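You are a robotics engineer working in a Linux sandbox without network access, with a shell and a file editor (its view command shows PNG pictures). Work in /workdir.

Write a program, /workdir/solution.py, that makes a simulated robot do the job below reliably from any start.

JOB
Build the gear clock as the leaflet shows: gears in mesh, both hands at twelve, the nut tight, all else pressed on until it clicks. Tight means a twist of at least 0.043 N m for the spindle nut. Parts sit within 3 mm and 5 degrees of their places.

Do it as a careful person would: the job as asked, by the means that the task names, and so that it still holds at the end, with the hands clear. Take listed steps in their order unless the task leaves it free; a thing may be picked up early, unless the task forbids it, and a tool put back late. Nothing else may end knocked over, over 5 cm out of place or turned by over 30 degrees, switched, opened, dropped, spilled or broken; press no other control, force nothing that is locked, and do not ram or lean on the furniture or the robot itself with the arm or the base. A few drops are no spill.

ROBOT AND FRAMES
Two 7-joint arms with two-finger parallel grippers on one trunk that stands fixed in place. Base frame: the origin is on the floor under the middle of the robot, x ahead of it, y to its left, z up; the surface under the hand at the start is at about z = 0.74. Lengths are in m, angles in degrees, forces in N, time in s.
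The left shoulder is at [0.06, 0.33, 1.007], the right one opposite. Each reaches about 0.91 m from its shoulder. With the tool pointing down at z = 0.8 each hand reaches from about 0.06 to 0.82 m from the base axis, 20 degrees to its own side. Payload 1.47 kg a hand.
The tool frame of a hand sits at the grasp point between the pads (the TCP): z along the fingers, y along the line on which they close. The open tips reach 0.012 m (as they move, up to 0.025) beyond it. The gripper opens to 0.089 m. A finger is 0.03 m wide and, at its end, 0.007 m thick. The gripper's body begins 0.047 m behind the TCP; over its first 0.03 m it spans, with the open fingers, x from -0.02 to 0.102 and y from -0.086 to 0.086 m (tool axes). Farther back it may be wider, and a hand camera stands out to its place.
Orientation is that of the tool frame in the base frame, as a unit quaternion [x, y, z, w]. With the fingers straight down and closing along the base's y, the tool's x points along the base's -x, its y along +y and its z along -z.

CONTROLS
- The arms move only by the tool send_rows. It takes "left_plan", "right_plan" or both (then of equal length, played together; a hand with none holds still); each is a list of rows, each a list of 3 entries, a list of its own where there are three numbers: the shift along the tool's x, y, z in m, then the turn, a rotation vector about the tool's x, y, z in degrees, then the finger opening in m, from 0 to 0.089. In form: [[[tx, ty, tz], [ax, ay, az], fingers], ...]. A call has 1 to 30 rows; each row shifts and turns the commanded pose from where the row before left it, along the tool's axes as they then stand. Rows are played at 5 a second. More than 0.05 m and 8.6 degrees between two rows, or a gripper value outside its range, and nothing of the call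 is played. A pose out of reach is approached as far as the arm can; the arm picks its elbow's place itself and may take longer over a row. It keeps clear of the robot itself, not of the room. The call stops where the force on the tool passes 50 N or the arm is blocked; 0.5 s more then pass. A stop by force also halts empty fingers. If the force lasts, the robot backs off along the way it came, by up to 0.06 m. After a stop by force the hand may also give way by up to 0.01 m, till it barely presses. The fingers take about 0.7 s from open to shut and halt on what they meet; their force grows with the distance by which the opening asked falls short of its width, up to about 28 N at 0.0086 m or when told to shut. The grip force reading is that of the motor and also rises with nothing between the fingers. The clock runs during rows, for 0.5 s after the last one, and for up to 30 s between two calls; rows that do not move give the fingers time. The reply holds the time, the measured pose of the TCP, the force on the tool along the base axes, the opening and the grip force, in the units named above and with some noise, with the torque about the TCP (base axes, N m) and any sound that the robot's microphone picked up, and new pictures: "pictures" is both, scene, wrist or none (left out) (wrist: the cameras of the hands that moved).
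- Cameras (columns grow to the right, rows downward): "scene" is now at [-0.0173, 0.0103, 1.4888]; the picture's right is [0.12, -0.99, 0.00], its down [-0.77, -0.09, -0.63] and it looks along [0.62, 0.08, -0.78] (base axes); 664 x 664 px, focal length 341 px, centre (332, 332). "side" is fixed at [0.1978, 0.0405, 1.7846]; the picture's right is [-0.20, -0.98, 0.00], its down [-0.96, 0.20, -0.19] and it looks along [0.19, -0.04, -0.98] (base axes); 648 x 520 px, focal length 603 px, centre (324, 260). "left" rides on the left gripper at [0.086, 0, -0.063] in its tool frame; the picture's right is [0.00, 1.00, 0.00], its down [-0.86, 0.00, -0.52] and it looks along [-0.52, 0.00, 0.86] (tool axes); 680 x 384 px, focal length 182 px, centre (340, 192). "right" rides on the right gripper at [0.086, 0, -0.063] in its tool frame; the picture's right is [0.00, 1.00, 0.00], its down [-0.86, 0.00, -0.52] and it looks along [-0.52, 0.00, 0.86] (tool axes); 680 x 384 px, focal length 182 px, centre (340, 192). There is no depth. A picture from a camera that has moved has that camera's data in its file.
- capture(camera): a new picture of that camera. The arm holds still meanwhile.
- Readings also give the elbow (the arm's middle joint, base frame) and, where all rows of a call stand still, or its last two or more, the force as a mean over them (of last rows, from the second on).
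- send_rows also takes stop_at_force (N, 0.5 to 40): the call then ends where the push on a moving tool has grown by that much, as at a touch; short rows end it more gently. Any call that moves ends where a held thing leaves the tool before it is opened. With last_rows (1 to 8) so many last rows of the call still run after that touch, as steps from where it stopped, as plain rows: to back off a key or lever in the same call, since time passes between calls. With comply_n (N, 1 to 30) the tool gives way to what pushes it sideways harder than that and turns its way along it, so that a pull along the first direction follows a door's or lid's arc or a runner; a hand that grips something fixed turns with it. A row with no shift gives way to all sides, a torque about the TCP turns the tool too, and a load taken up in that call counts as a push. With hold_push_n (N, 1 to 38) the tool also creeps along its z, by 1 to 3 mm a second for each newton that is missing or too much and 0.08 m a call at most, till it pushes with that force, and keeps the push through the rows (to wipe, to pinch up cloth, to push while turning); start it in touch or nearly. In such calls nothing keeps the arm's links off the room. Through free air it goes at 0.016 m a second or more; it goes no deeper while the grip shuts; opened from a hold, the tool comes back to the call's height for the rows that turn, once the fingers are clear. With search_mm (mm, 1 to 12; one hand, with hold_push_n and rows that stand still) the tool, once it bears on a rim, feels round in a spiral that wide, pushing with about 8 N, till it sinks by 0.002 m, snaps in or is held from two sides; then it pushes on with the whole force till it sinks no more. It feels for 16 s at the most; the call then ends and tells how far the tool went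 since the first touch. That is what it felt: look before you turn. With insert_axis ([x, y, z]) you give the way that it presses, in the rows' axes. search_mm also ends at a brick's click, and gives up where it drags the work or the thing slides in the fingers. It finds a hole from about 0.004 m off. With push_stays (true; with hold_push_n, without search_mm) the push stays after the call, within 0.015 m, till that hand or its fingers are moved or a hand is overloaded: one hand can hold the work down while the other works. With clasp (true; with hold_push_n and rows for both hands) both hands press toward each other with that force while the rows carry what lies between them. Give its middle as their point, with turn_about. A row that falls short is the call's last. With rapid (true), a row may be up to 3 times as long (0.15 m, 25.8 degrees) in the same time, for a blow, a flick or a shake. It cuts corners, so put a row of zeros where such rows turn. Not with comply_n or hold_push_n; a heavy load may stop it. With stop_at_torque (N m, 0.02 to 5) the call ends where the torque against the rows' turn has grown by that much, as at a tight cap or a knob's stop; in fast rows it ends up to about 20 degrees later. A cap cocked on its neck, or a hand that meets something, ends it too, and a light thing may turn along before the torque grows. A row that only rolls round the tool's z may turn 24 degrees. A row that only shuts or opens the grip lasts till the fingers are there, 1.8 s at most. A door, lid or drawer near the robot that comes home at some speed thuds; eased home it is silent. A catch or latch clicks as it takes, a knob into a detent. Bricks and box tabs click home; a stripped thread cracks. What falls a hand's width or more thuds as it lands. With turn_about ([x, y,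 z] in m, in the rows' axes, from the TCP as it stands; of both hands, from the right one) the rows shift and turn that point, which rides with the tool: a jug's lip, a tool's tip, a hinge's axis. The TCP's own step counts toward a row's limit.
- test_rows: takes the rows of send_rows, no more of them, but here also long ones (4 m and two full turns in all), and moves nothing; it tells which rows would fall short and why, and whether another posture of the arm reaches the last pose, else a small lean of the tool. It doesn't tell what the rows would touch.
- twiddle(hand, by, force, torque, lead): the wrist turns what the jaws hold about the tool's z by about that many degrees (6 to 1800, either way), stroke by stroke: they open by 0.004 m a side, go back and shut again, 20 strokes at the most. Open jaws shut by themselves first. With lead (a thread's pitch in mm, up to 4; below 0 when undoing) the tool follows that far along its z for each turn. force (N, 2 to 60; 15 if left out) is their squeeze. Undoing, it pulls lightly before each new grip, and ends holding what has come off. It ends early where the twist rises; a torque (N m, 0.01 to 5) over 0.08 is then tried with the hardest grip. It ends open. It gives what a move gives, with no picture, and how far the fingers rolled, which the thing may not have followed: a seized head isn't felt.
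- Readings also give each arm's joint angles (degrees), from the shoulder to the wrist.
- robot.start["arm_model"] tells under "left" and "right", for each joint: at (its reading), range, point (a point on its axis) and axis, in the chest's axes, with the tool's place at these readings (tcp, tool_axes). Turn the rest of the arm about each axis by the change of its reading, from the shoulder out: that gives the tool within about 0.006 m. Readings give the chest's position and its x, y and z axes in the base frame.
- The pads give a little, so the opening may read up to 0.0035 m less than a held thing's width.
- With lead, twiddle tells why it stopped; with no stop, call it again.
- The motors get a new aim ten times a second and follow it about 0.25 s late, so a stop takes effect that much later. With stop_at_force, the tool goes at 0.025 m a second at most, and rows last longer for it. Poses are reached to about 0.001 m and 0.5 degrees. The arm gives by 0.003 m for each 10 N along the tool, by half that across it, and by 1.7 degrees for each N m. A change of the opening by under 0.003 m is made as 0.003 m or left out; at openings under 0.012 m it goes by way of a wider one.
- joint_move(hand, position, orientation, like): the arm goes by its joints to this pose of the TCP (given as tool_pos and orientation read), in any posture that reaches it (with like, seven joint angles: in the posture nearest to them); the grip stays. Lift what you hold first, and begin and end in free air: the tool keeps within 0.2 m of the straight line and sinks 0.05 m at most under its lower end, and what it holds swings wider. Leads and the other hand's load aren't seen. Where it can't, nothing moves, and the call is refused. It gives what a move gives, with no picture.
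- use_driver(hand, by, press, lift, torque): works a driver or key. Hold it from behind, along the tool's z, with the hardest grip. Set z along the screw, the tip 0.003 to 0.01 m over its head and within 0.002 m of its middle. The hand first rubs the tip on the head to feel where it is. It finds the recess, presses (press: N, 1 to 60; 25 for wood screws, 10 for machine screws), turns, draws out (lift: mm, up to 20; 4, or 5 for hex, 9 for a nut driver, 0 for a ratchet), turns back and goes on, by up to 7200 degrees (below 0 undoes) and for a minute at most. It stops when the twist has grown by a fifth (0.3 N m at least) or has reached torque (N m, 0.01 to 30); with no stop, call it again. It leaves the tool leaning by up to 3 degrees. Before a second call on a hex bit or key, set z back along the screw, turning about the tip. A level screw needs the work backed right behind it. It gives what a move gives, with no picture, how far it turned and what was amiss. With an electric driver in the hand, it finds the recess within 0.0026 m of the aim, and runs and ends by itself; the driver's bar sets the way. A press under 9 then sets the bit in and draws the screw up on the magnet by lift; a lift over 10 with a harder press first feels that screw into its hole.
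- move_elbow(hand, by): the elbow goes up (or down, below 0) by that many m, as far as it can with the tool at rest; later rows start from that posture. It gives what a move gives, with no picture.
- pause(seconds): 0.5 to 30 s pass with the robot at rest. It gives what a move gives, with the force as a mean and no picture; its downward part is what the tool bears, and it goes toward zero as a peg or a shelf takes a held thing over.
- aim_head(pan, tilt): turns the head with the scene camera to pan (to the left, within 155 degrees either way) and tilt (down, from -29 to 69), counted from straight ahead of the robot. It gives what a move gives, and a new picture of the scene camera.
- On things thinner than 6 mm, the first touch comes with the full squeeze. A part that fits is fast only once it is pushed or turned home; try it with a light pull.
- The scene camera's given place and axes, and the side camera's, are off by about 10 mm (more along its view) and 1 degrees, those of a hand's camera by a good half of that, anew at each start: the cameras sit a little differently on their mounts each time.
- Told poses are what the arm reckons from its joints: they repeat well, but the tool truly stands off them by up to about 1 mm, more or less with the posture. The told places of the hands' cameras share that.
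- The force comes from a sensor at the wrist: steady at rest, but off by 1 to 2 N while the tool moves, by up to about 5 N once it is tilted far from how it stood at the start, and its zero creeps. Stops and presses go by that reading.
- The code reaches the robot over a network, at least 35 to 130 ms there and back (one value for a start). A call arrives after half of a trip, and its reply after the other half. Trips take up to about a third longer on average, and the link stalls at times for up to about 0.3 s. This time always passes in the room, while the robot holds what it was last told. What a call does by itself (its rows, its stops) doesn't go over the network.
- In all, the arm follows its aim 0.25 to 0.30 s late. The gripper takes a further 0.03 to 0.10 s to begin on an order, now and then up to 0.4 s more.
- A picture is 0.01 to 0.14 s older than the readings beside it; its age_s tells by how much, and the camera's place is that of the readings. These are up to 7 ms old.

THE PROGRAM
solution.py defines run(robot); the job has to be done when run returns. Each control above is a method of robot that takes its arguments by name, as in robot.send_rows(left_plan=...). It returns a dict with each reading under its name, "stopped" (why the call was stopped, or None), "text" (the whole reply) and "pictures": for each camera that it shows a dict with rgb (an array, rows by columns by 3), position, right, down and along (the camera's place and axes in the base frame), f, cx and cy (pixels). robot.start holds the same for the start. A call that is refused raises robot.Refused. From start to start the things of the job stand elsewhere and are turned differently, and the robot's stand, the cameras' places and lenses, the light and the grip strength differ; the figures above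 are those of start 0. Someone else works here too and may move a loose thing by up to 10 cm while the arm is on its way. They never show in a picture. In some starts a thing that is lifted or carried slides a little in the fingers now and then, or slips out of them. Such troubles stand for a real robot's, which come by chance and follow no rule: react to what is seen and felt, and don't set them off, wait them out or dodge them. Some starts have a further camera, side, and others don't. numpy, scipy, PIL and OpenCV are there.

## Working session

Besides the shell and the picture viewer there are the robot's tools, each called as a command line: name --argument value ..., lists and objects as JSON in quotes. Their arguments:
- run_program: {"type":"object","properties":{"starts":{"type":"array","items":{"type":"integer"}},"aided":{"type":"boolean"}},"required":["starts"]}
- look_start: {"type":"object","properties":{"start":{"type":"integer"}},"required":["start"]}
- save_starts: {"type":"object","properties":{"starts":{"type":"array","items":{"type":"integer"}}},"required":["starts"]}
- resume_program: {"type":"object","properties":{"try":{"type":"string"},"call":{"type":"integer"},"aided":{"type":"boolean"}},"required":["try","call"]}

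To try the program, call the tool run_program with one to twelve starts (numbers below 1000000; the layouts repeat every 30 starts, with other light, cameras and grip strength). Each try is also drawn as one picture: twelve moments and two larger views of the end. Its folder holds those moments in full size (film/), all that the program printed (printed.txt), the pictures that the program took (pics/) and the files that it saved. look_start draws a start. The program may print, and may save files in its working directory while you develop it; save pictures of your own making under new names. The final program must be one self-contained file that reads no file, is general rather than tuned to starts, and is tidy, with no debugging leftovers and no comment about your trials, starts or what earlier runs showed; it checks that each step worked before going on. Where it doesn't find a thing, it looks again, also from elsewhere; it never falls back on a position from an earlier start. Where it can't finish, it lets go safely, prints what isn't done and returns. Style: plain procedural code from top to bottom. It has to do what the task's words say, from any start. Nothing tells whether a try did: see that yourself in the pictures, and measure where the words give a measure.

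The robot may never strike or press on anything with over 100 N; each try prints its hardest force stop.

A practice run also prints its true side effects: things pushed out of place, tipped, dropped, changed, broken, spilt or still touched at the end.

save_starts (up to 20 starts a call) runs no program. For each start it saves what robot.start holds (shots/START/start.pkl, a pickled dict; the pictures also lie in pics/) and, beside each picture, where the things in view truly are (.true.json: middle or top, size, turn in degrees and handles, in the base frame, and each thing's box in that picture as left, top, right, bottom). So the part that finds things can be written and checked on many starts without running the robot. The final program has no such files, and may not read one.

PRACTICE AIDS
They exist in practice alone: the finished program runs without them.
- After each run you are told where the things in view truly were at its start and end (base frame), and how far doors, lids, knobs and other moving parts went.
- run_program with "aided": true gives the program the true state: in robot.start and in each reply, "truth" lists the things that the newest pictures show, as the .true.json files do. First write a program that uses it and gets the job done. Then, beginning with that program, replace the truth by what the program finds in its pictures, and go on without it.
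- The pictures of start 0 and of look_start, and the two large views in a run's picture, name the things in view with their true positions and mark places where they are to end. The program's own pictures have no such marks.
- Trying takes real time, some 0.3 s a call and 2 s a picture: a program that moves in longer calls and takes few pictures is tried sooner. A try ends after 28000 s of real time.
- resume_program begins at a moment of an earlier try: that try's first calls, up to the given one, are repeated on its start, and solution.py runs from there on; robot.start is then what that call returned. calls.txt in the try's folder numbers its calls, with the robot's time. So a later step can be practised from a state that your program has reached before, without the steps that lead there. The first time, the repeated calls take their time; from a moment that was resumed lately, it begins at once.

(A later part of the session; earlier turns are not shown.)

```bash
cd /workdir && cat src/10_head.py src/15_parts.py src/20_pictures.py src/30_plaque.py
```

```text
"""Builds the gear clock.

Each hand's camera is first calibrated on the plaque. Then, in the leaflet's order, each part is found by its outline
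and colour, gripped, measured in the fingers, put on its pin, fastened and checked by touch, sound and sight.
Lengths are in mm and angles in degrees; a pose is x, y, z and the turn about the vertical.
"""
from itertools import product
from types import SimpleNamespace

import cv2
import numpy as np
from scipy.optimize import least_squares
from scipy.spatial.transform import Rotation

UP = np.array([0.0, 0.0, 1.0])
DOWN = np.diag([-1.0, 1.0, -1.0])
STILL = np.zeros(3)
WORKTOP = np.array([500.0, 0.0, 740.0])  # the middle of the area in which the plaque is searched for
TIP = 25.7  # how far the fingertips stand beyond the TCP when they hold a part
GRIP_SHIFT = 0.6  # how far to the side of the TCP the squeezing fingers hold a part
TRAVEL = 75  # height of the TCP over the plaque at which a held part clears everything
REACH = 690  # horizontal distance from its shoulder up to which a hand works well
SIDE_ROOM = 500  # how far to either side of the work's centre a hand stays clear of walls
EDGE = 10.5  # how far from the fingers' middle a part is held that is to stand out at their edge


# Geometry

def spin(degrees):
    """Rotation matrices about the vertical."""
    c, s = np.cos(np.radians(degrees)), np.sin(np.radians(degrees))
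    o = np.zeros_like(c)
    return np.stack([c, -s, o, s, c, o, o, o, o + 1], -1).reshape(np.shape(c) + (3, 3))


def turned(rotvec):
    return Rotation.from_rotvec(rotvec, degrees=True).as_matrix()


def turn_of(matrix):
    return Rotation.from_matrix(matrix).as_rotvec(degrees=True)


def unit(v):
    return v / (np.linalg.norm(v, axis=-1, keepdims=True) + 1e-12)


def bearing(v):
    return np.degrees(np.arctan2(v[1], v[0]))


def wrapped(angle, period=360):
    return (angle + period / 2) % period - period / 2


def apart(a, b):
    """The horizontal distance between points."""
    return np.linalg.norm(np.asarray(a)[..., :2] - np.asarray(b)[..., :2], axis=-1)


def with_height(point, height):
    return np.r_[point[:2], height]


def placed(points, pose):
    """Points of a thing in the base frame."""
    return points @ np.swapaxes(spin(pose[..., 3]), -1, -2) + pose[..., None, :3]


def on_plaque(plaque, spot, height=0.0):
    return plaque[:3] + spin(plaque[3]) @ [spot[0], spot[1], height]


def spot_of(plaque, points):
    """Where points lie on the plaque, along its length and across it."""
    return ((points[..., :3] - plaque[:3]) @ spin(plaque[3]))[..., :2]


# Outlines of the things

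def wall(points, normals, profile):
    """Outline of an upright wall: per point its outward normal and a rib of (inset, height) steps."""
    profile = np.array(list(profile) + [profile[-1]] * (6 - len(profile)), float)
    out = np.c_[unit(np.array(normals, float)), np.zeros(len(points))]
    foot = np.c_[points, np.zeros(len(points))]
    ribs = foot[:, None] - out[:, None] * profile[:, :1] + UP * profile[:, 1:]
    return np.concatenate([out[:, None], ribs], 1)


def ring(radius, profile, count, centre=(0, 0)):
    out = spin(np.arange(count) * 360 / count)[:, :2, 0]
    return wall(np.add(centre, radius * out), out, profile)


def edge(start, end, profile, count):
    """A straight wall whose outside lies to the right of the way from start to end."""
    way = np.subtract(end, start)
    points = start + way * (np.arange(count)[:, None] + 0.5) / count
    return wall(points, [[way[1], -way[0]]] * count, profile)


def mirrored(corners, profile, counts):
    """Walls along a chain of corners and along its mirror image in the x axis."""
    walls = []
    for (ax, ay), (bx, by), count in zip(corners, corners[1:], counts):
        walls += [edge((bx, by), (ax, ay), profile, count), edge((ax, -ay), (bx, -by), profile, count)]
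    return np.concatenate(walls)


def circles(radii, height):
    return np.concatenate([ring(radius, [(0, height)], 16)[:, 1] for radius in radii])


def dome(height, depth, radius):
    angles = np.radians([0, 20, 40, 60, 80])
    return [(0, 0)] + list(zip(radius * (1 - np.cos(angles)), height - depth + depth * np.sin(angles)))


def gear_outline(teeth):
    pitch = 1.5 * teeth
    tooth = mirrored([(pitch - 3, 1.9), (pitch - 0.5, 1.9), (pitch + 2.5, 0.65)], [(0, 0), (0, 3.5)], [1, 2])
    tip = edge((pitch + 2.5, -0.6), (pitch + 2.5, 0.6), [(0, 0), (0, 3.5)], 1)
    rim = [np.concatenate([tooth, tip]) @ spin(360 * k / teeth).T for k in range(teeth)]
    return np.concatenate(rim + [ring(7.7, [(0, 12.7)], 24), ring(3.1, [(0, 12.7)], 16)])


FLAT = [(0, 0)]
WARM = np.array([1, -0.5, -0.5])
BOARD = np.array([125, 85])
DIAL = (-58, 4)
AXLES = [(42, 38), (80.6, 23.95), (77.3, -14), (42.95, -26.55)]
PLAQUE = np.concatenate(
    [ring(59.35, [(0, 0), (0, 2.3)], 120, DIAL)] + [ring(8, [(0, 0), (0, 1.1)], 24, axle) for axle in AXLES]
    + [edge((-108, 80.45), (108, 80.45), FLAT, 70), edge((108, -80.45), (-108, -80.45), FLAT, 70),
       edge((120.55, 68), (120.55, -68), FLAT, 44), edge((-120.55, -68), (-120.55, 68), FLAT, 44)])
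BARE_SPOTS = [(54, -58), (55, 64), (-103, -64), (-103, 68)]
HUB_TOP = np.concatenate([ring(7.7, FLAT, 24), ring(3.1, FLAT, 16)])


def face_of(width, height, shares=(0.15, 0.25, 0.35)):
    """The points of a part that show its tone."""
    return circles(width * np.array(shares), height)


def make_part(fit, outline, least, tone, period, width, height, radius, tips, ledge=0.0):
    """least: likeness that it must reach in a picture; period: turn after which it looks the same;
    width: finger gap on it; tips: fingertips over its foot in a grip; ledge: height of what lies under them."""
    return SimpleNamespace(fit=fit, outline=outline, least=least, tone=np.array(tone), period=period, width=width,
                           height=height, radius=radius, tips=tips, ledge=ledge, fallen=[], lean=0, petals=False,
                           face=face_of(width, 0.7 * height), size=max(width, height))


def fallen_as(part, **changes):
    """A part in another posture; its lean is the tilt that tips it onto its next face."""
    return SimpleNamespace(**{**vars(part), "tips": 2, **changes})


def lying(part, side):
    """Outline of a round piece of a part that lies with its foot toward +x. side: its heights and radii."""
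    side = np.array([(part.height / 2 - height, radius) for height, radius in reversed(side)])
    corners = np.r_[[(side[0, 0], 0)], side, [(side[-1, 0], 0)]]
    counts = np.ceil(apart(corners[1:], corners[:-1]) * 6 / part.radius).astype(int)
    outline = mirrored(corners, [(inset * part.radius, 0) for inset in (0.4, 0.1, 0, 0, 0.1, 0.4)], counts)
    bulge = np.sqrt(np.clip(np.interp(outline[:, 1:, 0], *side.T) ** 2 - outline[:, 1:, 1] ** 2, 0, None))
    outline[:, 1:, 2] = part.radius + bulge * np.repeat([-1, 1], 3)
    return outline


def may_fall(part, *pieces):
    """Adds how a round part looks when it stands on its head and when it lies."""
    top = part.height
    on_head = np.concatenate([ring(pieces[0][0][1], [(0, top / 2), (0, top)], 40), ring(2.6, [(0, top)], 20)])
    part.fallen = [fallen_as(part, outline=on_head, lean=72, face=face_of(part.width, top, (0.32, 0.36, 0.4))),
                   fallen_as(part, outline=np.concatenate([lying(part, side) for side in pieces]), lean=62, period=180,
                             height=2 * part.radius, face=face_of(part.width, 1.4 * part.radius))]
    return part


def gear(teeth, tone):
    return make_part("mesh", gear_outline(teeth), 0.24, tone, 360 / teeth, 15.7, 12.7, 1.5 * teeth + 2.5, 6, 3.7)


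def knob(fit, radius, profile, width, tone):
    part = make_part(fit, ring(radius, profile, 48), 0.33, tone, 0, width, profile[-1][1], radius, 2.5)
    return may_fall(part, [(height, radius - inset) for inset, height in profile])


def clock_hand(radius, bore, corners, counts):
    hub = np.concatenate([ring(radius, [(0, 0), (0, 8.8)], 40), ring(bore, [(0, 8.8)], 16)])
    blade = mirrored(corners, [(0, 0), (0, 1.2)], counts)
    part = make_part("click", np.concatenate([hub, blade]), 0.32, (-0.05, 0.2, -1.8), 360, 2 * radius, 9, radius, 2.8)
    part.blade = blade
    return part


def rose(tone):
    body = ring(13.1, [(0, 0), (0, 8.5), (-1.2, 11), (-1.2, 13)], 60)
    outline = np.concatenate([body, ring(1.2, [(0, 18.3)], 8), ring(5, [(0, 19.5)], 12)])
    part = make_part("click", outline, 0.2, tone, 0, 29, 21, 14.5, 6.5)
    part.petals = True
    return may_fall(part, [(0, 13.1), (8.3, 13.1)], [(11.5, 14), (15, 11), (19, 6)])


# Tones are logarithms of red to green, blue to green and green, relative to the dial's colour.
PARTS = {
    "brass gear": gear(16, (0.15, -0.45, -0.35)),
    "silver gear": gear(11, (-0.06, 0.16, -0.25)),
    "copper gear": gear(14, (0.46, -0.25, -0.88)),
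    "black gear": gear(10, (-0.05, 0.17, -1.2)),
    "cap": knob("click", 6.4, dome(12.2, 3.9, 6.4), 12.9, (0.66, 0.16, -1.15)),
    "pearl": knob("click", 6.05, dome(14.1, 5.9, 6.05), 11.7, (0.03, 0.08, -0.3)),
    "hour hand": clock_hand(8.45, 4.3, [(9, 1.25), (16, 1.25), (20, 5), (29, 0)], [4, 4, 7]),
    "minute hand": clock_hand(6.95, 3.25, [(8, 1.25), (26, 1.25), (30, 3), (39, 0)], [10, 3, 6]),
    "nut": knob("screw", 6.9, dome(14.4, 6.9, 6.9), 13.7, (0.2, -0.45, -0.55)),
    "cream rose": rose((0.06, -0.02, -0.58)),
    "pink rose": rose((0.39, 0.15, -0.95)),
    "brown rose": rose((0.38, -0.14, -1.45)),
    "teal rose": rose((-0.47, 0.11, -0.88)),
}
TRAY_DEPTH, TABLE_DEPTH, DIAL_HEIGHT = 12.7, 18.7, 2.3


def make_step(name, spot, pin, home):
    """spot: place on the plaque; pin: height of the pin there; home: height of the part's foot when it is home."""
    return SimpleNamespace(name=name, part=PARTS[name], spot=np.array(spot), pin=pin, home=home,
                           mate=None, yaw=None, done=False)


def leaflet_steps():
    steps = [make_step(name + " gear", axle, 20.3, 1.2)
             for name, axle in zip(("brass", "silver", "copper", "black"), AXLES)]
    for before, step in zip(steps, steps[1:]):
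        step.mate = before
    steps += [make_step("cap", axle, 20.3, 14.7) for axle in AXLES]
    steps += [make_step("pearl", DIAL + 47 * spin(angle)[:2, 0], 7.8, 2.3) for angle in (90, 0, -90, 180)]
    steps += [make_step(name, DIAL, 30, home) for name, home in (("hour hand", 4), ("minute hand", 13.3), ("nut", 23))]
    roses = ("cream", (-1, 64)), ("pink", (102, 56.3)), ("brown", (102, -55.8)), ("teal", (6, -61))
    return steps + [make_step(name + " rose", spot, 5.5, 0) for name, spot in roses]


# Pictures

def make_view(picture, mount=np.zeros(6)):
    u, _, v = np.linalg.svd(np.array([picture["right"], picture["down"], picture["along"]]).T)
    rgb = cv2.GaussianBlur(picture["rgb"].astype(np.float32), (0, 0), 0.5)
    view = dict(told_eye=1000 * np.array(picture["position"]), told_axes=u @ v, f=picture["f"],
                centre=np.array([picture["cx"], picture["cy"]]) - 0.5, rgb=rgb, edges=edge_field(rgb),
                shown=np.pad(np.ones(np.subtract(rgb.shape[:2], 8), np.float32), 4))
    return mounted(view, mount)


def mounted(view, mount):
    """The view with its camera shifted and turned on its mount."""
    axes = view["told_axes"]
    return dict(view, eye=view["told_eye"] + axes @ mount[:3], axes=axes @ turned(mount[3:]))


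def tilted(view, centre, tilt):
    """The view in the frame of a thing that is tilted about a centre, by angles about x and y."""
    back = turned([*tilt, 0]).T
    return dict(view, eye=centre + back @ (view["eye"] - centre), axes=back @ view["axes"])


def in_camera(view, points):
    return (points - view["eye"]) @ view["axes"]


def project(view, points):
    local = in_camera(view, points)
    return local[..., :2] / np.maximum(local[..., 2:], 1e-3) * view["f"] + view["centre"]


def in_picture(view, pixels):
    return sample(view["shown"], pixels) > 0.5


def brightened(view):
    """The view with its shadows lifted."""
    rgb = 24 * np.sqrt(view["rgb"] + 4)
    return dict(view, rgb=rgb, edges=edge_field(rgb))


def tip_length(gap):
    """How far the fingertips stand beyond the TCP at an opening."""
    return np.interp(gap, [0, 10, 30, 40, 60, 89], [24.3, TIP, TIP, 24.2, 20.9, 11.7])


def hide_fingers(view, tool, axes, gap):
    """Marks what the fingers cover as not shown."""
    tip = tip_length(gap) + 1
    for side in (-1, 1):
        for thickness, end in ((9, tip), (16, tip - 14)):
            corners = np.array([[x, side * (gap / 2 + y), z]
                                for x in (-16, 16) for y in (-0.3, thickness) for z in (end, -45)])
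            hull = cv2.convexHull(np.round(8 * project(view, tool + corners @ axes.T)).astype(np.int32))
            cv2.fillConvexPoly(view["shown"], hull, 0, shift=3)
    return view


def sample(image, pixels):
    """Bilinear samples of an image at any array of pixel positions."""
    flat = np.clip(pixels, -9, 9999).astype(np.float32).reshape(-1, 2)
    padded = np.zeros((-(-len(flat) // 1024) * 1024, 2), np.float32)
    padded[:len(flat)] = flat
    values = cv2.remap(image, padded.reshape(-1, 1024, 2), None, cv2.INTER_LINEAR, borderMode=cv2.BORDER_REPLICATE)
    return values.reshape((-1,) + image.shape[2:])[:len(flat)].reshape(pixels.shape[:-1] + image.shape[2:])


def level_grid(centre, half, step):
    """A square of points at the height of its centre."""
    shifts = step * np.arange(-(half // step), half // step + 1)
    return centre[:3] + np.stack(np.meshgrid(shifts, shifts, [0], indexing="ij"), -1)[:, :, 0]


def drawn(view, outline, poses):
    """Of each rib the point that the camera sees against the background, its pixel and the normal there."""
    out, ribs = outline[:, 0], outline[:, 1:]
    eye = (view["eye"] - poses[..., :3])[..., None, :] @ spin(poses[..., 3])
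    sight = eye - ribs[:, 0]
    outward = (ribs * out[:, None]).sum(-1) * sight[..., 2:] - ribs[..., 2] * (out * sight).sum(-1, keepdims=True)
    points = ribs[np.arange(len(ribs)), outward.argmax(-1)]
    pixels = project(view, placed(points, poses))
    along = unit(project(view, placed(points + 0.1 * np.cross(UP, out), poses)) - pixels)
    return points, pixels, along[..., ::-1] * [-1, 1]


def find_edges(view, pixels, normals, reach, tint=None):
    """Offsets along the normals to the nearest clear edge, and which of them are clear."""
    steps = np.arange(-reach - 1, reach + 1.01, 0.25)
    colours = sample(view["rgb"], pixels[:, None] + steps[:, None] * normals[:, None])
    change = colours[:, :-4] - colours[:, 4:]
    strength = np.linalg.norm(change, axis=-1) if tint is None else change @ tint
    steps = steps[2:-2]
    best = (strength * np.exp(-0.5 * (steps / reach) ** 2))[:, 2:-2].argmax(1) + 2
    peak = strength[np.arange(len(best)), best]
    weight = np.clip(strength - 0.6 * peak[:, None], 0, None) * (abs(steps - steps[best, None]) < 1.3)
    offsets = (weight * steps).sum(1) / (weight.sum(1) + 1e-9)
    return offsets, (peak > 8) & in_picture(view, pixels)


def fit_outline(scene, outline, start, spread, widths, tint=None, prior=None, swell=0.001):
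    """Fits parameters so that an outline lies on the edges in the pictures.

    scene(parameters) lists (view, pose) pairs; spread is the width of the prior for each parameter, and swell that
    for the pixels by which blur makes the thing look larger or smaller; widths: how far each round looks for edges.
    Returns the parameters and, per pair, which outline points lie on an edge.
    """
    values, spread = np.r_[start, 0.0], np.r_[spread, swell]
    prior = values if prior is None else np.r_[prior, 0.0]
    for reach in widths:
        matches = []
        for view, pose in scene(values[:-1]):
            points, pixels, normals = drawn(view, outline, pose)
            offsets, clear = find_edges(view, pixels, normals, reach, tint)
            matches.append((points, pixels + offsets[:, None] * normals, normals, clear))

        def misses(trial):
            return np.concatenate([((project(view, placed(points, pose)) - found) * normals).sum(1) + trial[-1]
                                   for (view, pose), (points, found, normals, _) in zip(scene(trial[:-1]), matches)])

        clear = np.concatenate([match[3] for match in matches])
        scale = max(0.35, reach / 4)
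        miss = misses(values)
        slope = np.stack([(misses(values + step) - miss) / 1e-3 for step in 1e-3 * np.eye(len(values))], 1)
        slope[~clear] = 0
        change = np.zeros(len(values))
        for _ in range(4):
            weight = 0.3 / (scale ** 2 + (miss + slope @ change) ** 2)
            change = -np.linalg.solve(slope.T @ (slope * weight[:, None]) + np.diag(spread ** -2),
                                      slope.T @ (weight * miss) + (values - prior) / spread ** 2)
        values = values + change
    return values[:-1], (clear & (abs(misses(values)) < 0.6)).reshape(len(matches), -1)


def edge_field(rgb):
    """Per pixel, the edge's direction as a doubled angle, with a length that nears 1 for strong edges."""
    gx, gy = cv2.Scharr(rgb, -1, 1, 0) / 23, cv2.Scharr(rgb, -1, 0, 1) / 23
    field = np.stack([(gx * gx - gy * gy).sum(-1), 2 * (gx * gy).sum(-1)], -1)
    strength = np.sqrt(np.linalg.norm(field, axis=-1, keepdims=True))
    return (unit(field) * strength / (strength + 12)).astype(np.float32)


def edge_scores(view, outline, poses, blur=0.3):
    """For each pose, how well the outline lies on edges of its own direction."""
    field = cv2.GaussianBlur(view["edges"], (0, 0), blur)
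    _, pixels, normals = drawn(view, outline, poses)
    x, y = normals[..., 0], normals[..., 1]
    found = sample(field, pixels)
    shown = in_picture(view, pixels)
    agreement = (found[..., 0] * (x * x - y * y) + found[..., 1] * 2 * x * y) * shown
    return agreement.sum(-1) / np.maximum(shown.sum(-1), 0.6 * len(outline))


def around(pose, reach, step, turns=(0,)):
    shifts = np.arange(-reach, reach + 1e-6, step)
    return pose + np.array([[x, y, 0, turn] for turn in turns for x in shifts for y in shifts])


# Seeing the plaque

def spot_plaque(view, centre, half):
    """The rough pose of a teal board with a pale dial near a point, or None."""
    grid = level_grid(centre, half + 160, 4)
    pixels = project(view, grid)
    colours = sample(view["rgb"], pixels)
    seen = in_picture(view, pixels)
    teal = np.log((colours[..., 1:].min(-1) + 15) / (colours[..., 0] + 15))
    warm, cold = np.percentile(teal[seen], [10, 99])
    teal = (np.clip((teal - 0.35 * warm - 0.65 * cold) / (0.15 * (cold - warm)), -1, 1) * seen).astype(np.float32)
    best, pose = 0.9, None
    for yaw in range(0, 360, 4):
        local = level_grid(STILL, 160, 4) @ spin(yaw)
        beyond = (abs(local[..., :2]) - BOARD).max(-1)
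        dial = apart(local, DIAL) < 59
        board, fringe = (beyond < 0) & ~dial, (beyond > 0) & (beyond < 16)
        pattern = board / board.sum() - dial / dial.sum() / 2 - fringe / fringe.sum() / 2
        scores = cv2.matchTemplate(teal, pattern.astype(np.float32), cv2.TM_CCORR)
        if scores.max() > best:
            row, column = np.unravel_index(scores.argmax(), scores.shape)
            best, pose = scores.max(), np.r_[grid[row + 40, column + 40], yaw]
    log("spot", best, pose)  #dev
    return pose


def fit_plaque(view, guess, spread, widths, least):
    """The plaque's pose from its dial, washers and border, or None if too few of their points fit."""
    pose, fitting = fit_outline(lambda trial: [(view, trial)], PLAQUE, guess, spread, widths, WARM)
    normals = PLAQUE[fitting[0], 0, :2]
    log("  plaque", pose, fitting[0, :120].sum(), fitting[0, 120:216].sum(), fitting[0, 216:].sum(), np.linalg.eigvalsh(normals.T @ normals)[0])  #dev
    return pose if len(normals) >= least and np.linalg.eigvalsh(normals.T @ normals)[0] > least / 4 else None


def see_plaque(view, near, height_spread):
    """Finds the plaque afresh in a picture of a hand's camera."""
    pose = spot_plaque(view, near, 120)
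    if pose is None:
        return None
    return fit_plaque(view, pose, [8, 8, height_spread, 4], [10, 8, 6, 4, 3, 2, 1.5, 1.5], 100)


def fit_mount(sightings, height):
    """The plaque's pose and the camera's error on its mount, from (view, pose as seen) pairs."""
    corners = np.array([[x, y, 0] for x in (-90, 0, 90) for y in (-60, 0, 60)])
    prior = np.r_[sightings[0][1][:2], height, sightings[0][1][3], np.zeros(6)]
    spread = np.array([30, 30, 0.01, 5, 6, 6, 6, 0.7, 0.7, 0.7])

    def scene(trial):
        return [(mounted(view, trial[4:]), trial[:4]) for view, _ in sightings]

    def misses(trial):
        gaps = [in_camera(view, placed(corners, pose)) - in_camera(old, placed(corners, seen))
                for (view, pose), (old, seen) in zip(scene(trial), sightings)]
        return np.r_[np.ravel(gaps), (trial - prior) / spread]

    rough = least_squares(misses, prior, loss="soft_l1").x
    values, fitting = fit_outline(scene, PLAQUE, rough, spread, [4, 3, 2, 1.5, 1.5, 1.2], WARM, prior)
    log("mount", rough, values, fitting.sum(1))  #dev
    return values[:4], values[4:], fitting.sum(1).min() > 100
```

```bash
cd /workdir && cat src/50_motion.py src/60_ready.py
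```

```text
# Moving an arm

def make_arm(robot, name, side):
    """An arm's state. at, axes: its pose as read; aim, aim_axes: as commanded; held: a part's pose in its hand."""
    arm = SimpleNamespace(robot=robot, name=name, side=side, shoulder=np.array([60, 330 * side]), mount=np.zeros(6),
                          white=None, park=None, held=None, source=None, lost_at=None, clicked=False, vacated=[])
    read(arm, robot.start)
    arm.aim, arm.aim_axes, arm.opening = arm.at, arm.axes, min(arm.gap, 89)
    return arm


def read(arm, reply):
    """Takes the arm's readings from a reply."""
    arm.at = 1000 * np.array(reply[arm.name + "_tool_pos"])
    arm.axes = Rotation.from_quat(reply[arm.name + "_orientation"]).as_matrix()
    arm.gap = 1000 * reply[arm.name + "_finger_gap"]
    arm.force = np.array(reply[arm.name + "_force"])
    arm.twist = reply[arm.name + "_moment"][2]
    arm.joints = reply[arm.name + "_joint angles"]
    arm.elbow = 1000 * np.array(reply[arm.name + "_elbow"])
    arm.stopped = reply.get("stopped")
    heard = str(reply.get("heard"))
    if "snap" in heard or "pop" in heard:
        arm.clicked = heard.rfind("snap") > heard.rfind("pop")
    if "left the tool" in str(arm.stopped):
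        arm.lost_at = arm.at
    if reply.get("heard") or (arm.stopped and "as much as was asked" not in arm.stopped): log("   !!", reply.get("heard"), arm.stopped)  #dev


def play(arm, rows, **options):
    plan = [[(shift / 1000).tolist(), turn.tolist(), arm.opening / 1000] for shift, turn in rows]
    read(arm, arm.robot.send_rows(**{arm.name + "_plan": plan}, **options))


def facing(yaw):
    """Tool axes with the fingers straight down; at yaw 0 the camera is on the robot's side."""
    return spin(yaw) @ DOWN


def yaw_of(axes):
    return bearing(-axes[:, 0])


def glide(arm, goal, axes=None, step=40, turn_step=8, rest=1, **options):
    """Moves the tool on a straight line and keeps track of the commanded pose. Tells if it ran to the end."""
    start, start_axes = arm.aim, arm.aim_axes
    way = np.asarray(goal, float) - start
    turn = STILL if axes is None else turn_of(start_axes.T @ axes)
    count = max(1, int(np.ceil(max(np.linalg.norm(way) / step, np.linalg.norm(turn) / turn_step))))
    rows = [((start_axes @ turned(turn * i / count)).T @ way / count, turn / count) for i in range(count)]
    rows += [(STILL, STILL)] * rest
    share = 1
    for first in range(0, len(rows), 30):
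        play(arm, rows[first:first + 30], **options)
        if arm.stopped and "row's line" not in arm.stopped:
            arm.aim, arm.aim_axes = arm.at, arm.axes
            return False
        if arm.stopped:
            whole, done = np.r_[way, turn], np.r_[arm.at - start, turn_of(start_axes.T @ arm.axes)]
            share = np.clip(done @ whole / (whole @ whole + 1e-9), -1, 1)
            break
    arm.aim, arm.aim_axes = start + share * way, start_axes @ turned(share * turn)
    return not arm.stopped


def go(arm, goal, yaw=None):
    """Moves through free air, by the short way round the robot's side. Tells if the tool got there."""
    axes = arm.aim_axes if yaw is None else facing(yaw)
    if yaw is not None and abs(yaw - yaw_of(arm.aim_axes)) > 170:
        glide(arm, (arm.aim + goal) / 2, facing((yaw + yaw_of(arm.aim_axes)) / 2), rest=0)
    for _ in range(3):
        glide(arm, goal, axes, step=40 if arm.held is None else 18)
        miss = turn_of(axes.T @ arm.axes)
        if np.linalg.norm(arm.at - goal) < 3 and np.linalg.norm(miss) < 2:
            arm.aim, arm.aim_axes = arm.aim + 0.3 * (arm.at - arm.aim), arm.aim_axes @ turned(0.3 * miss)
            return True
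        log("   go short", arm.name, goal, arm.at, miss, arm.joints)  #dev
        play(arm, [(STILL, STILL)] * 3)
        arm.aim, arm.aim_axes = arm.at, arm.axes
    return False


def centre_on(arm, goal):
    """Nudges the tool until it is read to stand over a point."""
    for _ in range(4):
        if apart(goal, arm.at) < 0.35:
            break
        glide(arm, arm.aim + 0.8 * np.r_[(goal - arm.at)[:2], 0])


def set_fingers(arm, opening):
    arm.opening = opening
    play(arm, [(STILL, STILL)] * 2)


def lower(arm, level, force, step=1):
    """Goes straight down to a height, or until the push has grown by a force. Tells if it met something."""
    return not glide(arm, with_height(arm.aim, level), step=step, rest=0, stop_at_force=force)


def tips_level(arm):
    return arm.at[2] - tip_length(arm.gap)


def look(arm):
    view = make_view(arm.robot.capture(camera=arm.name)["pictures"][arm.name], arm.mount)
    log("  at", arm.at.tolist() + [yaw_of(arm.axes), arm.gap], "lean", elbow_lean(arm))  #dev
    return hide_fingers(dict(view, white=arm.white), arm.at, arm.axes, arm.gap)


def within_reach(arm, point, reach):
    """The point, drawn toward the shoulder if it lies farther from it than the reach."""
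    way = point[:2] - arm.shoulder
    return np.r_[arm.shoulder + unit(way) * min(np.linalg.norm(way), reach), point[2]]


def yaw_choices(arm, point):
    """The yaws that the wrist allows over a point with the camera not beyond it."""
    return arm.side * np.arange(arm.side * bearing(point[:2] - arm.shoulder) + 20, 121)


def easy_yaw(arm, point):
    """A yaw that keeps the camera on the robot's side and the wrist away from its limit."""
    return arm.side * max(0, arm.side * bearing(point[:2] - arm.shoulder) + 40)


def elbow_lean(arm):
    """How far the elbow stands to the side of the line from the shoulder to the tool."""
    return (spin(-bearing(arm.at[:2] - arm.shoulder)) @ (arm.elbow - with_height(arm.shoulder, 0)))[1]


def raise_elbow(arm):
    before = arm.at, elbow_lean(arm), arm.joints  #dev
    read(arm, arm.robot.move_elbow(hand=arm.name, by=0.15))
    arm.aim, arm.aim_axes = arm.at, arm.axes
    log("  elbow", arm.name, "moved", arm.at - before[0], "lean", before[1], elbow_lean(arm), before[2], arm.joints)  #dev


def unwind(arm, place):
    """Draws the arm back to a place, in a posture with the elbow up and room to turn the wrist."""
    yaw = easy_yaw(arm, place)
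    if arm.joints[6] < 0:
        go(arm, arm.aim, yaw)
        raise_elbow(arm)
        go(arm, place, yaw)
    else:
        go(arm, place, -40 * arm.side)
    log("before", arm.at, arm.joints)  #dev
    read(arm, arm.robot.joint_move(hand=arm.name, position=(place / 1000).tolist(),
                                   orientation=Rotation.from_matrix(facing(yaw)).as_quat().tolist(),
                                   like=[bearing(place[:2] - arm.shoulder) * -arm.side, -40, 0, 148, 0, 70, -135]))
    arm.aim, arm.aim_axes = arm.at, arm.axes
    log("unwound", arm.at, arm.joints)  #dev


# Getting ready

def rise(job, arm):
    if arm.aim[2] < job.plaque[2] + TRAVEL - 3:
        go(arm, with_height(arm.aim, job.plaque[2] + TRAVEL))


def travel(job, arm, point, yaw, height=TRAVEL):
    """Goes over a point by a way that clears everything, an empty hand in legs between which its elbow is kept up.

    Tells if the tool got there.
    """
    rise(job, arm)
    start, goal = np.r_[arm.aim, yaw_of(arm.aim_axes)], np.r_[point[:2], job.plaque[2] + height, yaw]
    legs = 1 + int(apart(start, goal) / 220) * (arm.held is None)
    for place in np.linspace(start, goal, legs + 1)[1:]:
        if arm.held is None and abs(elbow_lean(arm)) > 90:
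            raise_elbow(arm)
        arrived = go(arm, place[:3], place[3])
    return arrived


def park(job, arm):
    travel(job, arm, arm.park, easy_yaw(arm, arm.park), 220)


def use(job, arm):
    """Gives an arm the room to work."""
    if job.arm is not None and job.arm is not arm:
        park(job, job.arm)
    job.arm = arm
    return arm


def stretch(arm, *points):
    return max(apart(arm.shoulder, point) for point in points)


def handiest(job, *points):
    return min(job.arms, key=lambda arm: stretch(arm, *points))


def reaches(job, arm, points, reach=REACH):
    """Tells if points lie within an arm's reach and clear of the other arm's parking place."""
    other = next(one for one in job.arms if one is not arm)
    return (apart(points, arm.shoulder) < reach) & (apart(points, other.park) > 200)


def spot_with_head(job, picture):
    pose = spot_plaque(make_view(picture), with_height(WORKTOP, job.plaque[2]), 300)
    if pose is not None:
        job.plaque = pose
    return pose is not None


def search_with_head(job):
    """Looks for the plaque with the head's camera in several directions."""
    if job.arm is not None:
        park(job, job.arm)
    return any(spot_with_head(job, job.robot.aim_head(pan=pan, tilt=52)["pictures"]["scene"]) for pan in (0, 25, -25))


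def track_plaque(job, view):
    """Updates the plaque's pose if a picture shows it about where it was."""
    pose = fit_plaque(view, job.plaque, [3, 3, 1, 1], [6, 4, 3, 2, 1.5, 1.5], 72)
    if pose is None or apart(pose, job.plaque) > 3 or abs(pose[3] - job.plaque[3]) > 1:
        return False
    job.plaque = pose
    return True


def refind_plaque(job, arm):
    """Looks for a plaque that is no longer where it was."""
    log("REFIND plaque")  #dev
    for turn in (0, 40, 70):
        place = within_reach(arm, job.plaque, 640)
        travel(job, arm, place, easy_yaw(arm, place) + turn * arm.side, 150)
        pose = see_plaque(look(arm), job.plaque[:3], 1)
        if pose is not None:
            job.plaque = pose
            return True
        if turn:
            search_with_head(job)
    return False


def calibrate(job, arm):
    """Learns how the hand's camera sits on its mount, from pictures of the plaque and a touch on it."""
    arm.opening, arm.mount, sightings = 89, np.zeros(6), []
    for x, y, height, yaw in ((0, 0, 150, 20), (-30, 60, 150, 70), (0, -50, 150, 120),
                              (-20, 50, 75, 120), (10, -40, 75, 70), (30, 40, 75, 20)):
        travel(job, arm, within_reach(arm, job.plaque[:3] + [x, y * arm.side, 0], 650), yaw * arm.side, height)
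        view = look(arm)
        pose = see_plaque(view, job.plaque[:3], 8)
        if pose is not None:
            sightings.append((view, pose))
            job.plaque = np.r_[pose[:2], job.plaque[2], pose[3]]
    if len(sightings) < 5:
        return False
    plaque, _, agreed = fit_mount(sightings, job.plaque[2])
    if not agreed:
        return False
    spot = min((on_plaque(plaque, spot) for spot in BARE_SPOTS), key=lambda point: stretch(arm, point))
    arm.opening = 0
    travel(job, arm, spot, easy_yaw(arm, spot))
    lower(arm, plaque[2] + TIP + 10, 3, 3)
    touched = lower(arm, plaque[2] + TIP - 10, 3)
    level = tips_level(arm)
    log("touch", touched, arm.at, level)  #dev
    rise(job, arm)
    if not touched:
        return False
    job.plaque, arm.mount, agreed = fit_mount(sightings, level)
    arm.white = tone_at(sightings[0][0], on_plaque(job.plaque, DIAL) + circles([22, 28], DIAL_HEIGHT))
    log("RESULT", arm.name, job.plaque.tolist() + arm.mount.tolist() + arm.white.tolist())  #dev
    return agreed and track_plaque(job, look(arm))


def get_ready(job):
    """Parks both arms, finds the plaque and calibrates each hand's camera on it. Tells if all of that worked."""
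    seen = spot_with_head(job, job.robot.start["pictures"]["scene"])
    for arm in job.arms:
        arm.park = np.array([420, job.plaque[1] + 470 * arm.side, job.plaque[2] + 220])
        unwind(arm, arm.park)
    if not seen and not search_with_head(job):
        return False
    job.centre = job.plaque[:2]
    for arm in reversed(job.arms):
        for _ in range(4):
            if calibrate(job, use(job, arm)):
                break
            search_with_head(job)
        else:
            return False
    return True
```

```bash
cd /workdir && cat src/70_fetch.py
```

```text
# Handling a part

FINGERS = np.array([[x, side * y, 0] for x in (-15, -8, 0, 8, 15) for y in (0, 4, 8) for side in (-1, 1)], float)
FINGER_SIDES = np.array([[0, side, 0] for side in (-1, 1) * 15])


def finger_prints(point, yaws, opening, shift=0.0):
    """Points under the open fingers, for each of the yaws, with a point so far from their middle."""
    prints = FINGERS + FINGER_SIDES * opening / 2 - [shift, 0, 0]
    return placed(prints, np.c_[np.tile(point[:3], (len(yaws), 1)), yaws])


def turn_missing(job, step, yaw):
    """How far a part at this yaw has to turn: a hand to twelve, a gear into mesh with the gear before it."""
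    if step.part.period == 360:
        return wrapped(job.plaque[3] + 90 - yaw)
    mate = step.mate
    if mate is None:
        return 0 * yaw
    way = bearing(step.spot - mate.spot)
    meshed = way + 180 + ((way - mate.yaw) / mate.part.period + 0.5) * step.part.period
    return wrapped(job.plaque[3] + meshed - yaw, step.part.period)


def off_flats(part, turn):
    """By how much the fingers miss the flats of a hand's eight-sided hub when it is turned so far against them."""
    return wrapped(turn - 22.5, 45) * (part.period == 360)


def tips_over(sight, yaw, shift):
    """Tells if a fallen part that is gripped in this way comes nearer to upright when the hand leans over."""
    return (shift == EDGE) & ((abs(wrapped(yaw - sight.pose[3])) < 20) | (sight.part.period == 0))


def obstacles(job, sight):
    """Points around a part that would stop or catch the fingers, and how sure that is for each."""
    view, pose = sight.view, sight.pose
    grid = level_grid(pose + [0, 0, 3, 0], 44, 2).reshape(-1, 3)
    ground = ground_at(job.plaque, grid)
    sure = 1.0 * (ground > pose[2] + 5)
    for step in job.steps:
        sure[apart(grid, seat_of(job, step)) < (step.part.width / 2 if step.done else 3)] = 1
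    beyond = apart(grid, pose) - apart(sight.part.outline[:, 1:], STILL).max()
    pixels = project(view, grid)
    low = (beyond > 2) & (np.maximum(ground, pose[2]) < job.plaque[2] - 7) & in_picture(view, pixels)
    if (low & (beyond < 9)).any():
        tones = tone_of(sample(cv2.blur(view["rgb"], (3, 3)), pixels))
        unlike = tone_gap(tones, np.median(tones[low & (beyond < 9)], 0))
        sure[low] = np.clip(np.maximum(10 * unlike - 1.5, 6 * busy(view, grid) - 3.6), 0, 1)[low]
    return grid, sure


def crowding(job, sight, yaws, shift, opening):
    """For each yaw, how much stands where the fingers come down on a part or close."""
    points, sure = obstacles(job, sight)
    local = (points - sight.pose[:3]) @ spin(yaws) + [shift, 0, 0]
    depth = ([15, opening / 2 + 9] - abs(local[..., :2])).min(-1)
    return np.sqrt(np.clip(depth / 5 + 0.5, 0, 1) @ sure)


def grip_costs(job, arm, step, sight, yaws, shift, opening):
    """How ill each yaw suits the room around a part and what the part needs next."""
    part, pose = sight.part, sight.pose
    cost = busy(sight.view, finger_prints(pose + [0, 0, 3, 0], yaws, opening, shift)).mean(1)
    cost += 0.4 * crowding(job, sight, yaws, shift, opening) + 0.002 * abs(yaws - easy_yaw(arm, pose))
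    if sight.slope.any():
        return cost - 4 * np.sign(shift) * spin(yaws)[:, :2, 0] @ sight.slope
    if part.lean:
        unturned = abs(wrapped(pose[3] + yaws - yaws[:, None] - yaws.mean())).min(1)
        cost += (0.01 * abs(wrapped(yaws - pose[3], 90)) + 0.003 * unturned) * bool(part.period)
        return cost + 0.05 * bool(shift) - 0.4 * tips_over(sight, yaws, shift)
    if part.period == 360:
        later = yaws + turn_missing(job, step, pose[3])
        cost += 0.02 * abs(later[:, None] - yaw_choices(arm, seat_of(job, step))[4:-4]).min(1)
        cost += 0.1 * abs(off_flats(part, pose[3] - yaws))
    return cost + 0.6 * bool(shift)


def choose_grip(job, step, sight, failed):
    """The best grip on a part that is unlike the failed ones. Its shift moves the part toward the fingers' edge."""
    awkward = failed or sight.part.lean or sight.slope.any() or step.name in job.upset
    arms = [arm for arm in job.arms if arm is job.arm or failed and reaches(job, arm, sight.pose)]
    grips = []
    for arm, shift, slack in product(arms, (0, EDGE, -EDGE), (12, 7)) if awkward else [(job.arm, 0, 12)]:
        yaws, opening = yaw_choices(arm, sight.pose), sight.part.width + slack
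        cost = grip_costs(job, arm, step, sight, yaws, shift, opening) + 0.2 * (arm is not job.arm) - 0.03 * slack
        for old in failed[-3:]:
            moved = apart(shift * spin(yaws)[..., 0], old.shift * spin(old.yaw)[:, 0]) + abs(opening - old.opening)
            cost += np.exp(-(wrapped(yaws - old.yaw, 180) / 25) ** 2 - (moved / 12) ** 2)
        grips.append(SimpleNamespace(cost=cost.min(), arm=arm, yaw=yaws[cost.argmin()], shift=shift, opening=opening))
    g = min(grips, key=lambda grip: grip.cost); log("  choice", g.cost, g.arm.name, g.yaw, g.shift, g.opening, "crowding", crowding(job, sight, np.array([g.yaw]), g.shift, g.opening))  #dev
    return min(grips, key=lambda grip: grip.cost)


def in_hand(arm, hold):
    """The poses that a part has for given holds, which are poses relative to the hand."""
    yaw = yaw_of(arm.axes)
    return np.concatenate([arm.at + hold[..., :3] @ spin(yaw).T, yaw + hold[..., 3:]], -1)


def fit_hold(view, arm, part):
    """How the held part sits between the fingers in a picture. Only petals let it sit off their middle."""
    view = brightened(view)
    swing, sideways = part.period / 2 * (part.fit == "mesh"), 2 * part.petals
    changes = np.array(list(product(np.arange(-8, 8.1, 0.5), np.arange(-sideways, sideways + 0.1, 0.5), [0],
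                                    np.arange(-swing, swing + 1, 2))))
    scores = edge_scores(view, part.outline, in_hand(arm, arm.held + changes), 0.7)
    rough = arm.held + changes[np.argmax(scores - abs(changes) @ [0.02, 0.01, 0, 0.002])]
    hold, _ = fit_outline(lambda trial: [(view, in_hand(arm, trial))], part.outline, rough,
                          [1.5, 0.3 + sideways / 2, 0.01, 0.01 + swing / 4], [3, 2.5, 2, 1.5], swell=0.7)
    log("  held", hold, "change", hold - arm.held, "score", edge_scores(view, part.outline, in_hand(arm, hold)))  #dev
    return hold


def tool_for(arm, point, yaw):
    """Where the TCP is when the held part's foot is at a point."""
    return point[:3] - spin(yaw) @ arm.held[:3]


def holds(arm, part):
    return abs(arm.gap - part.width) < (0.45 * part.width if part.lean else 3)


def release(job, arm):
    set_fingers(arm, arm.gap + 7)
    arm.held = None
    rise(job, arm)


def grasp(job, arm, sight, grip, leeway):
    """Feels for the ground beside a part, grips the part and lifts it, even if the fingers end on something that is
    higher by up to a leeway. Returns how much higher that was."""
    part, pose, aside = sight.part, sight.pose, -grip.shift * spin(grip.yaw)[:, 0]
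    arm.opening = grip.opening
    if not travel(job, arm, pose[:3] + aside, grip.yaw):
        return np.inf
    zero = arm.force[2]
    touched = (lower(arm, pose[2] + 25 + TIP, 4, 4)
               or lower(arm, job.plaque[2] - TABLE_DEPTH + part.ledge + TIP - 5, 3, 1.5))
    felt = tips_level(arm)
    higher = felt - part.ledge - pose[2]
    log("  felt", higher, "yaw", grip.yaw, "shift", grip.shift)  #dev
    if not touched or higher > leeway:
        rise(job, arm)
        return higher
    ground = pose[2] + higher * (higher < 3)
    middle = at_level(sight.view, pose[:3] + part.height / 2 * UP, ground + part.height / 2)
    arm.source = with_height(middle, ground)
    go(arm, with_height(middle + aside, max(ground + part.tips, felt + 1) + TIP))
    set_fingers(arm, 0)
    yaw = yaw_of(arm.axes)
    along, _, below = spin(-yaw) @ (arm.source - arm.at)
    arm.held = np.array([along, GRIP_SHIFT, below, pose[3] - yaw - off_flats(part, pose[3] - yaw)])
    log("  grip", arm.gap, arm.held, arm.source)  #dev
    alone = holds(arm, part) and arm.gap < part.size + 1
    if alone:
        glide(arm, arm.aim + 6 * UP, step=3, rest=3)
        log("  lift pull", zero - arm.force[2])  #dev
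    if not alone or not holds(arm, part) or zero - arm.force[2] > 2.2:
        release(job, arm)
    rise(job, arm)
    return higher


def push_plaque(job, arm, pose):
    """Pushes the plaque by its edge away from a part that lies against it."""
    spot = spot_of(job.plaque, pose)
    outward = np.sign(spot) * (abs(spot) - BOARD == past_edge(job.plaque, pose))
    rim = np.where(outward, outward * BOARD, spot - 40 * np.sign(spot))
    start, end = (on_plaque(job.plaque, rim + way * outward, TIP - 6) for way in (19, -14))
    yaws = yaw_choices(arm, start)
    arm.opening = 0
    log("PUSH plaque", spot, start, end)  #dev
    if travel(job, arm, start, yaws[abs(wrapped(yaws - bearing(end - start) + 90, 180)).argmin()]):
        if not lower(arm, start[2], 3, 2):
            glide(arm, end, step=4, stop_at_force=15)
            log("  pushed", arm.at - end, arm.force)  #dev
            glide(arm, start)
    refind_plaque(job, arm)


def drag_clear(job, arm, sight):
    """Rests the shut fingers on a part that is hemmed in and drags it toward the most room.

    Returns where it is if it has rolled along.
    """
    paths = sight.pose[:3] + spin(np.arange(0, 360, 10))[:, None, :, 0] * np.arange(10, 41, 10)[:, None]
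    room = np.min([apart(paths, seat_of(job, step)) - step.part.radius * step.done for step in job.steps], 0)
    end = paths[(np.minimum(room, 30) - 0.3 * np.maximum(past_edge(job.plaque, paths), 0)).sum(1).argmax(), -1]
    yaws = yaw_choices(arm, sight.pose)
    cost = crowding(job, sight, yaws, 0, 0) + 0.002 * abs(wrapped(yaws - bearing(end - sight.pose[:3]), 180))
    arm.opening = 0
    log("DRAG", sight.pose, end)  #dev
    if travel(job, arm, sight.pose, yaws[cost.argmin()]) and lower(arm, sight.pose[2] + TIP + 3, 2, 2):
        log("  top", tips_level(arm) - sight.pose[2])  #dev
        glide(arm, with_height(end, arm.aim[2]), step=5, rest=0, hold_push_n=3)
        log("  dragged", arm.at - end, arm.force)  #dev
        arm.aim, arm.aim_axes = arm.at, arm.axes
    rise(job, arm)
    return (sight.pose[:3] + end) / 2


def put_down(job, arm, spot, yaw):
    """Sets the held part down at a free spot, with the hand as near to a yaw as it gets."""
    log("PUT DOWN", spot, yaw)  #dev
    yaws = yaw_choices(arm, spot)
    yaw = yaws[abs(wrapped(yaws - yaw)).argmin()]
    goal = tool_for(arm, spot, yaw)
    travel(job, arm, goal, yaw)
    if not lower(arm, goal[2] + 10, 4, 3):
        lower(arm, goal[2] - 10, 3)
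    release(job, arm)


def lean_yaw(job, arm):
    """The yaw at which the hand leans over sideways to its forearm, away from the leaflet."""
    way = on_plaque(job.plaque, DIAL)[:2] - arm.shoulder
    return arm.side * np.clip(arm.side * bearing(way) + 125, 75, 110)


def dial_spot(job, arm):
    """A free point of the dial on an arm's side."""
    spots = [on_plaque(job.plaque, DIAL + 40 * spin(angle)[:2, 0], DIAL_HEIGHT) for angle in (45, 135, 225, 315)]
    return max(spots, key=lambda spot: spot @ spin(115 * arm.side)[:, 0])


def rest_spot(job, arm):
    """A new and roomy place for the held part: where the arm has taken a large one from, or else on the dial."""
    places = [(radius, spot) for radius, spot in arm.vacated if apart(spot, arm.source) > 30]
    return max(places, key=lambda entry: entry[0], default=(0, dial_spot(job, arm)))[1]


def tip_over(job, arm, part, spot):
    """Leans the hand over a spot, so that the part at the edge of its fingers comes down on its next face."""
    yaw = lean_yaw(job, arm)
    axes = facing(yaw) @ turned([0, part.lean, 0])
    middle = DOWN @ (arm.held[:3] + part.height / 2 * UP)
    travel(job, arm, spot - axes @ middle, yaw)
    glide(arm, arm.aim, axes, turn_step=5, rest=2)
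    log("TIP OVER", spot, yaw, arm.at - arm.aim, turn_of(axes.T @ arm.axes), arm.joints, arm.elbow)  #dev
    if not lower(arm, spot[2] + 45, 4, 3):
        lower(arm, spot[2] + 15, 3)
    log("   down at", arm.at - spot, arm.gap)  #dev
    release(job, arm)
    go(arm, arm.aim, yaw)


def set_aside(job, arm, sight, grip):
    """Sets a fallen or badly gripped part down, tipped toward upright or turned so that it can be. Returns where."""
    if tips_over(sight, grip.yaw, grip.shift):
        spot = dial_spot(job, arm)
        tip_over(job, arm, sight.part, spot)
    else:
        spot = rest_spot(job, arm)
        put_down(job, arm, spot, yaw_choices(arm, spot).mean() - arm.held[3] if sight.part.period == 180 else grip.yaw)
    return spot


def hand_over(job, arm, step, sight):
    """Leaves the held part where the other arm reaches it."""
    spot = free_spot(sight.view, arm.source, step.part,
                     lambda grid: np.all([reaches(job, one, grid, REACH - 15) for one in job.arms], 0))
    spot = dial_spot(job, arm) if spot is None else spot
    put_down(job, arm, spot, yaw_of(arm.axes))
    return spot
```

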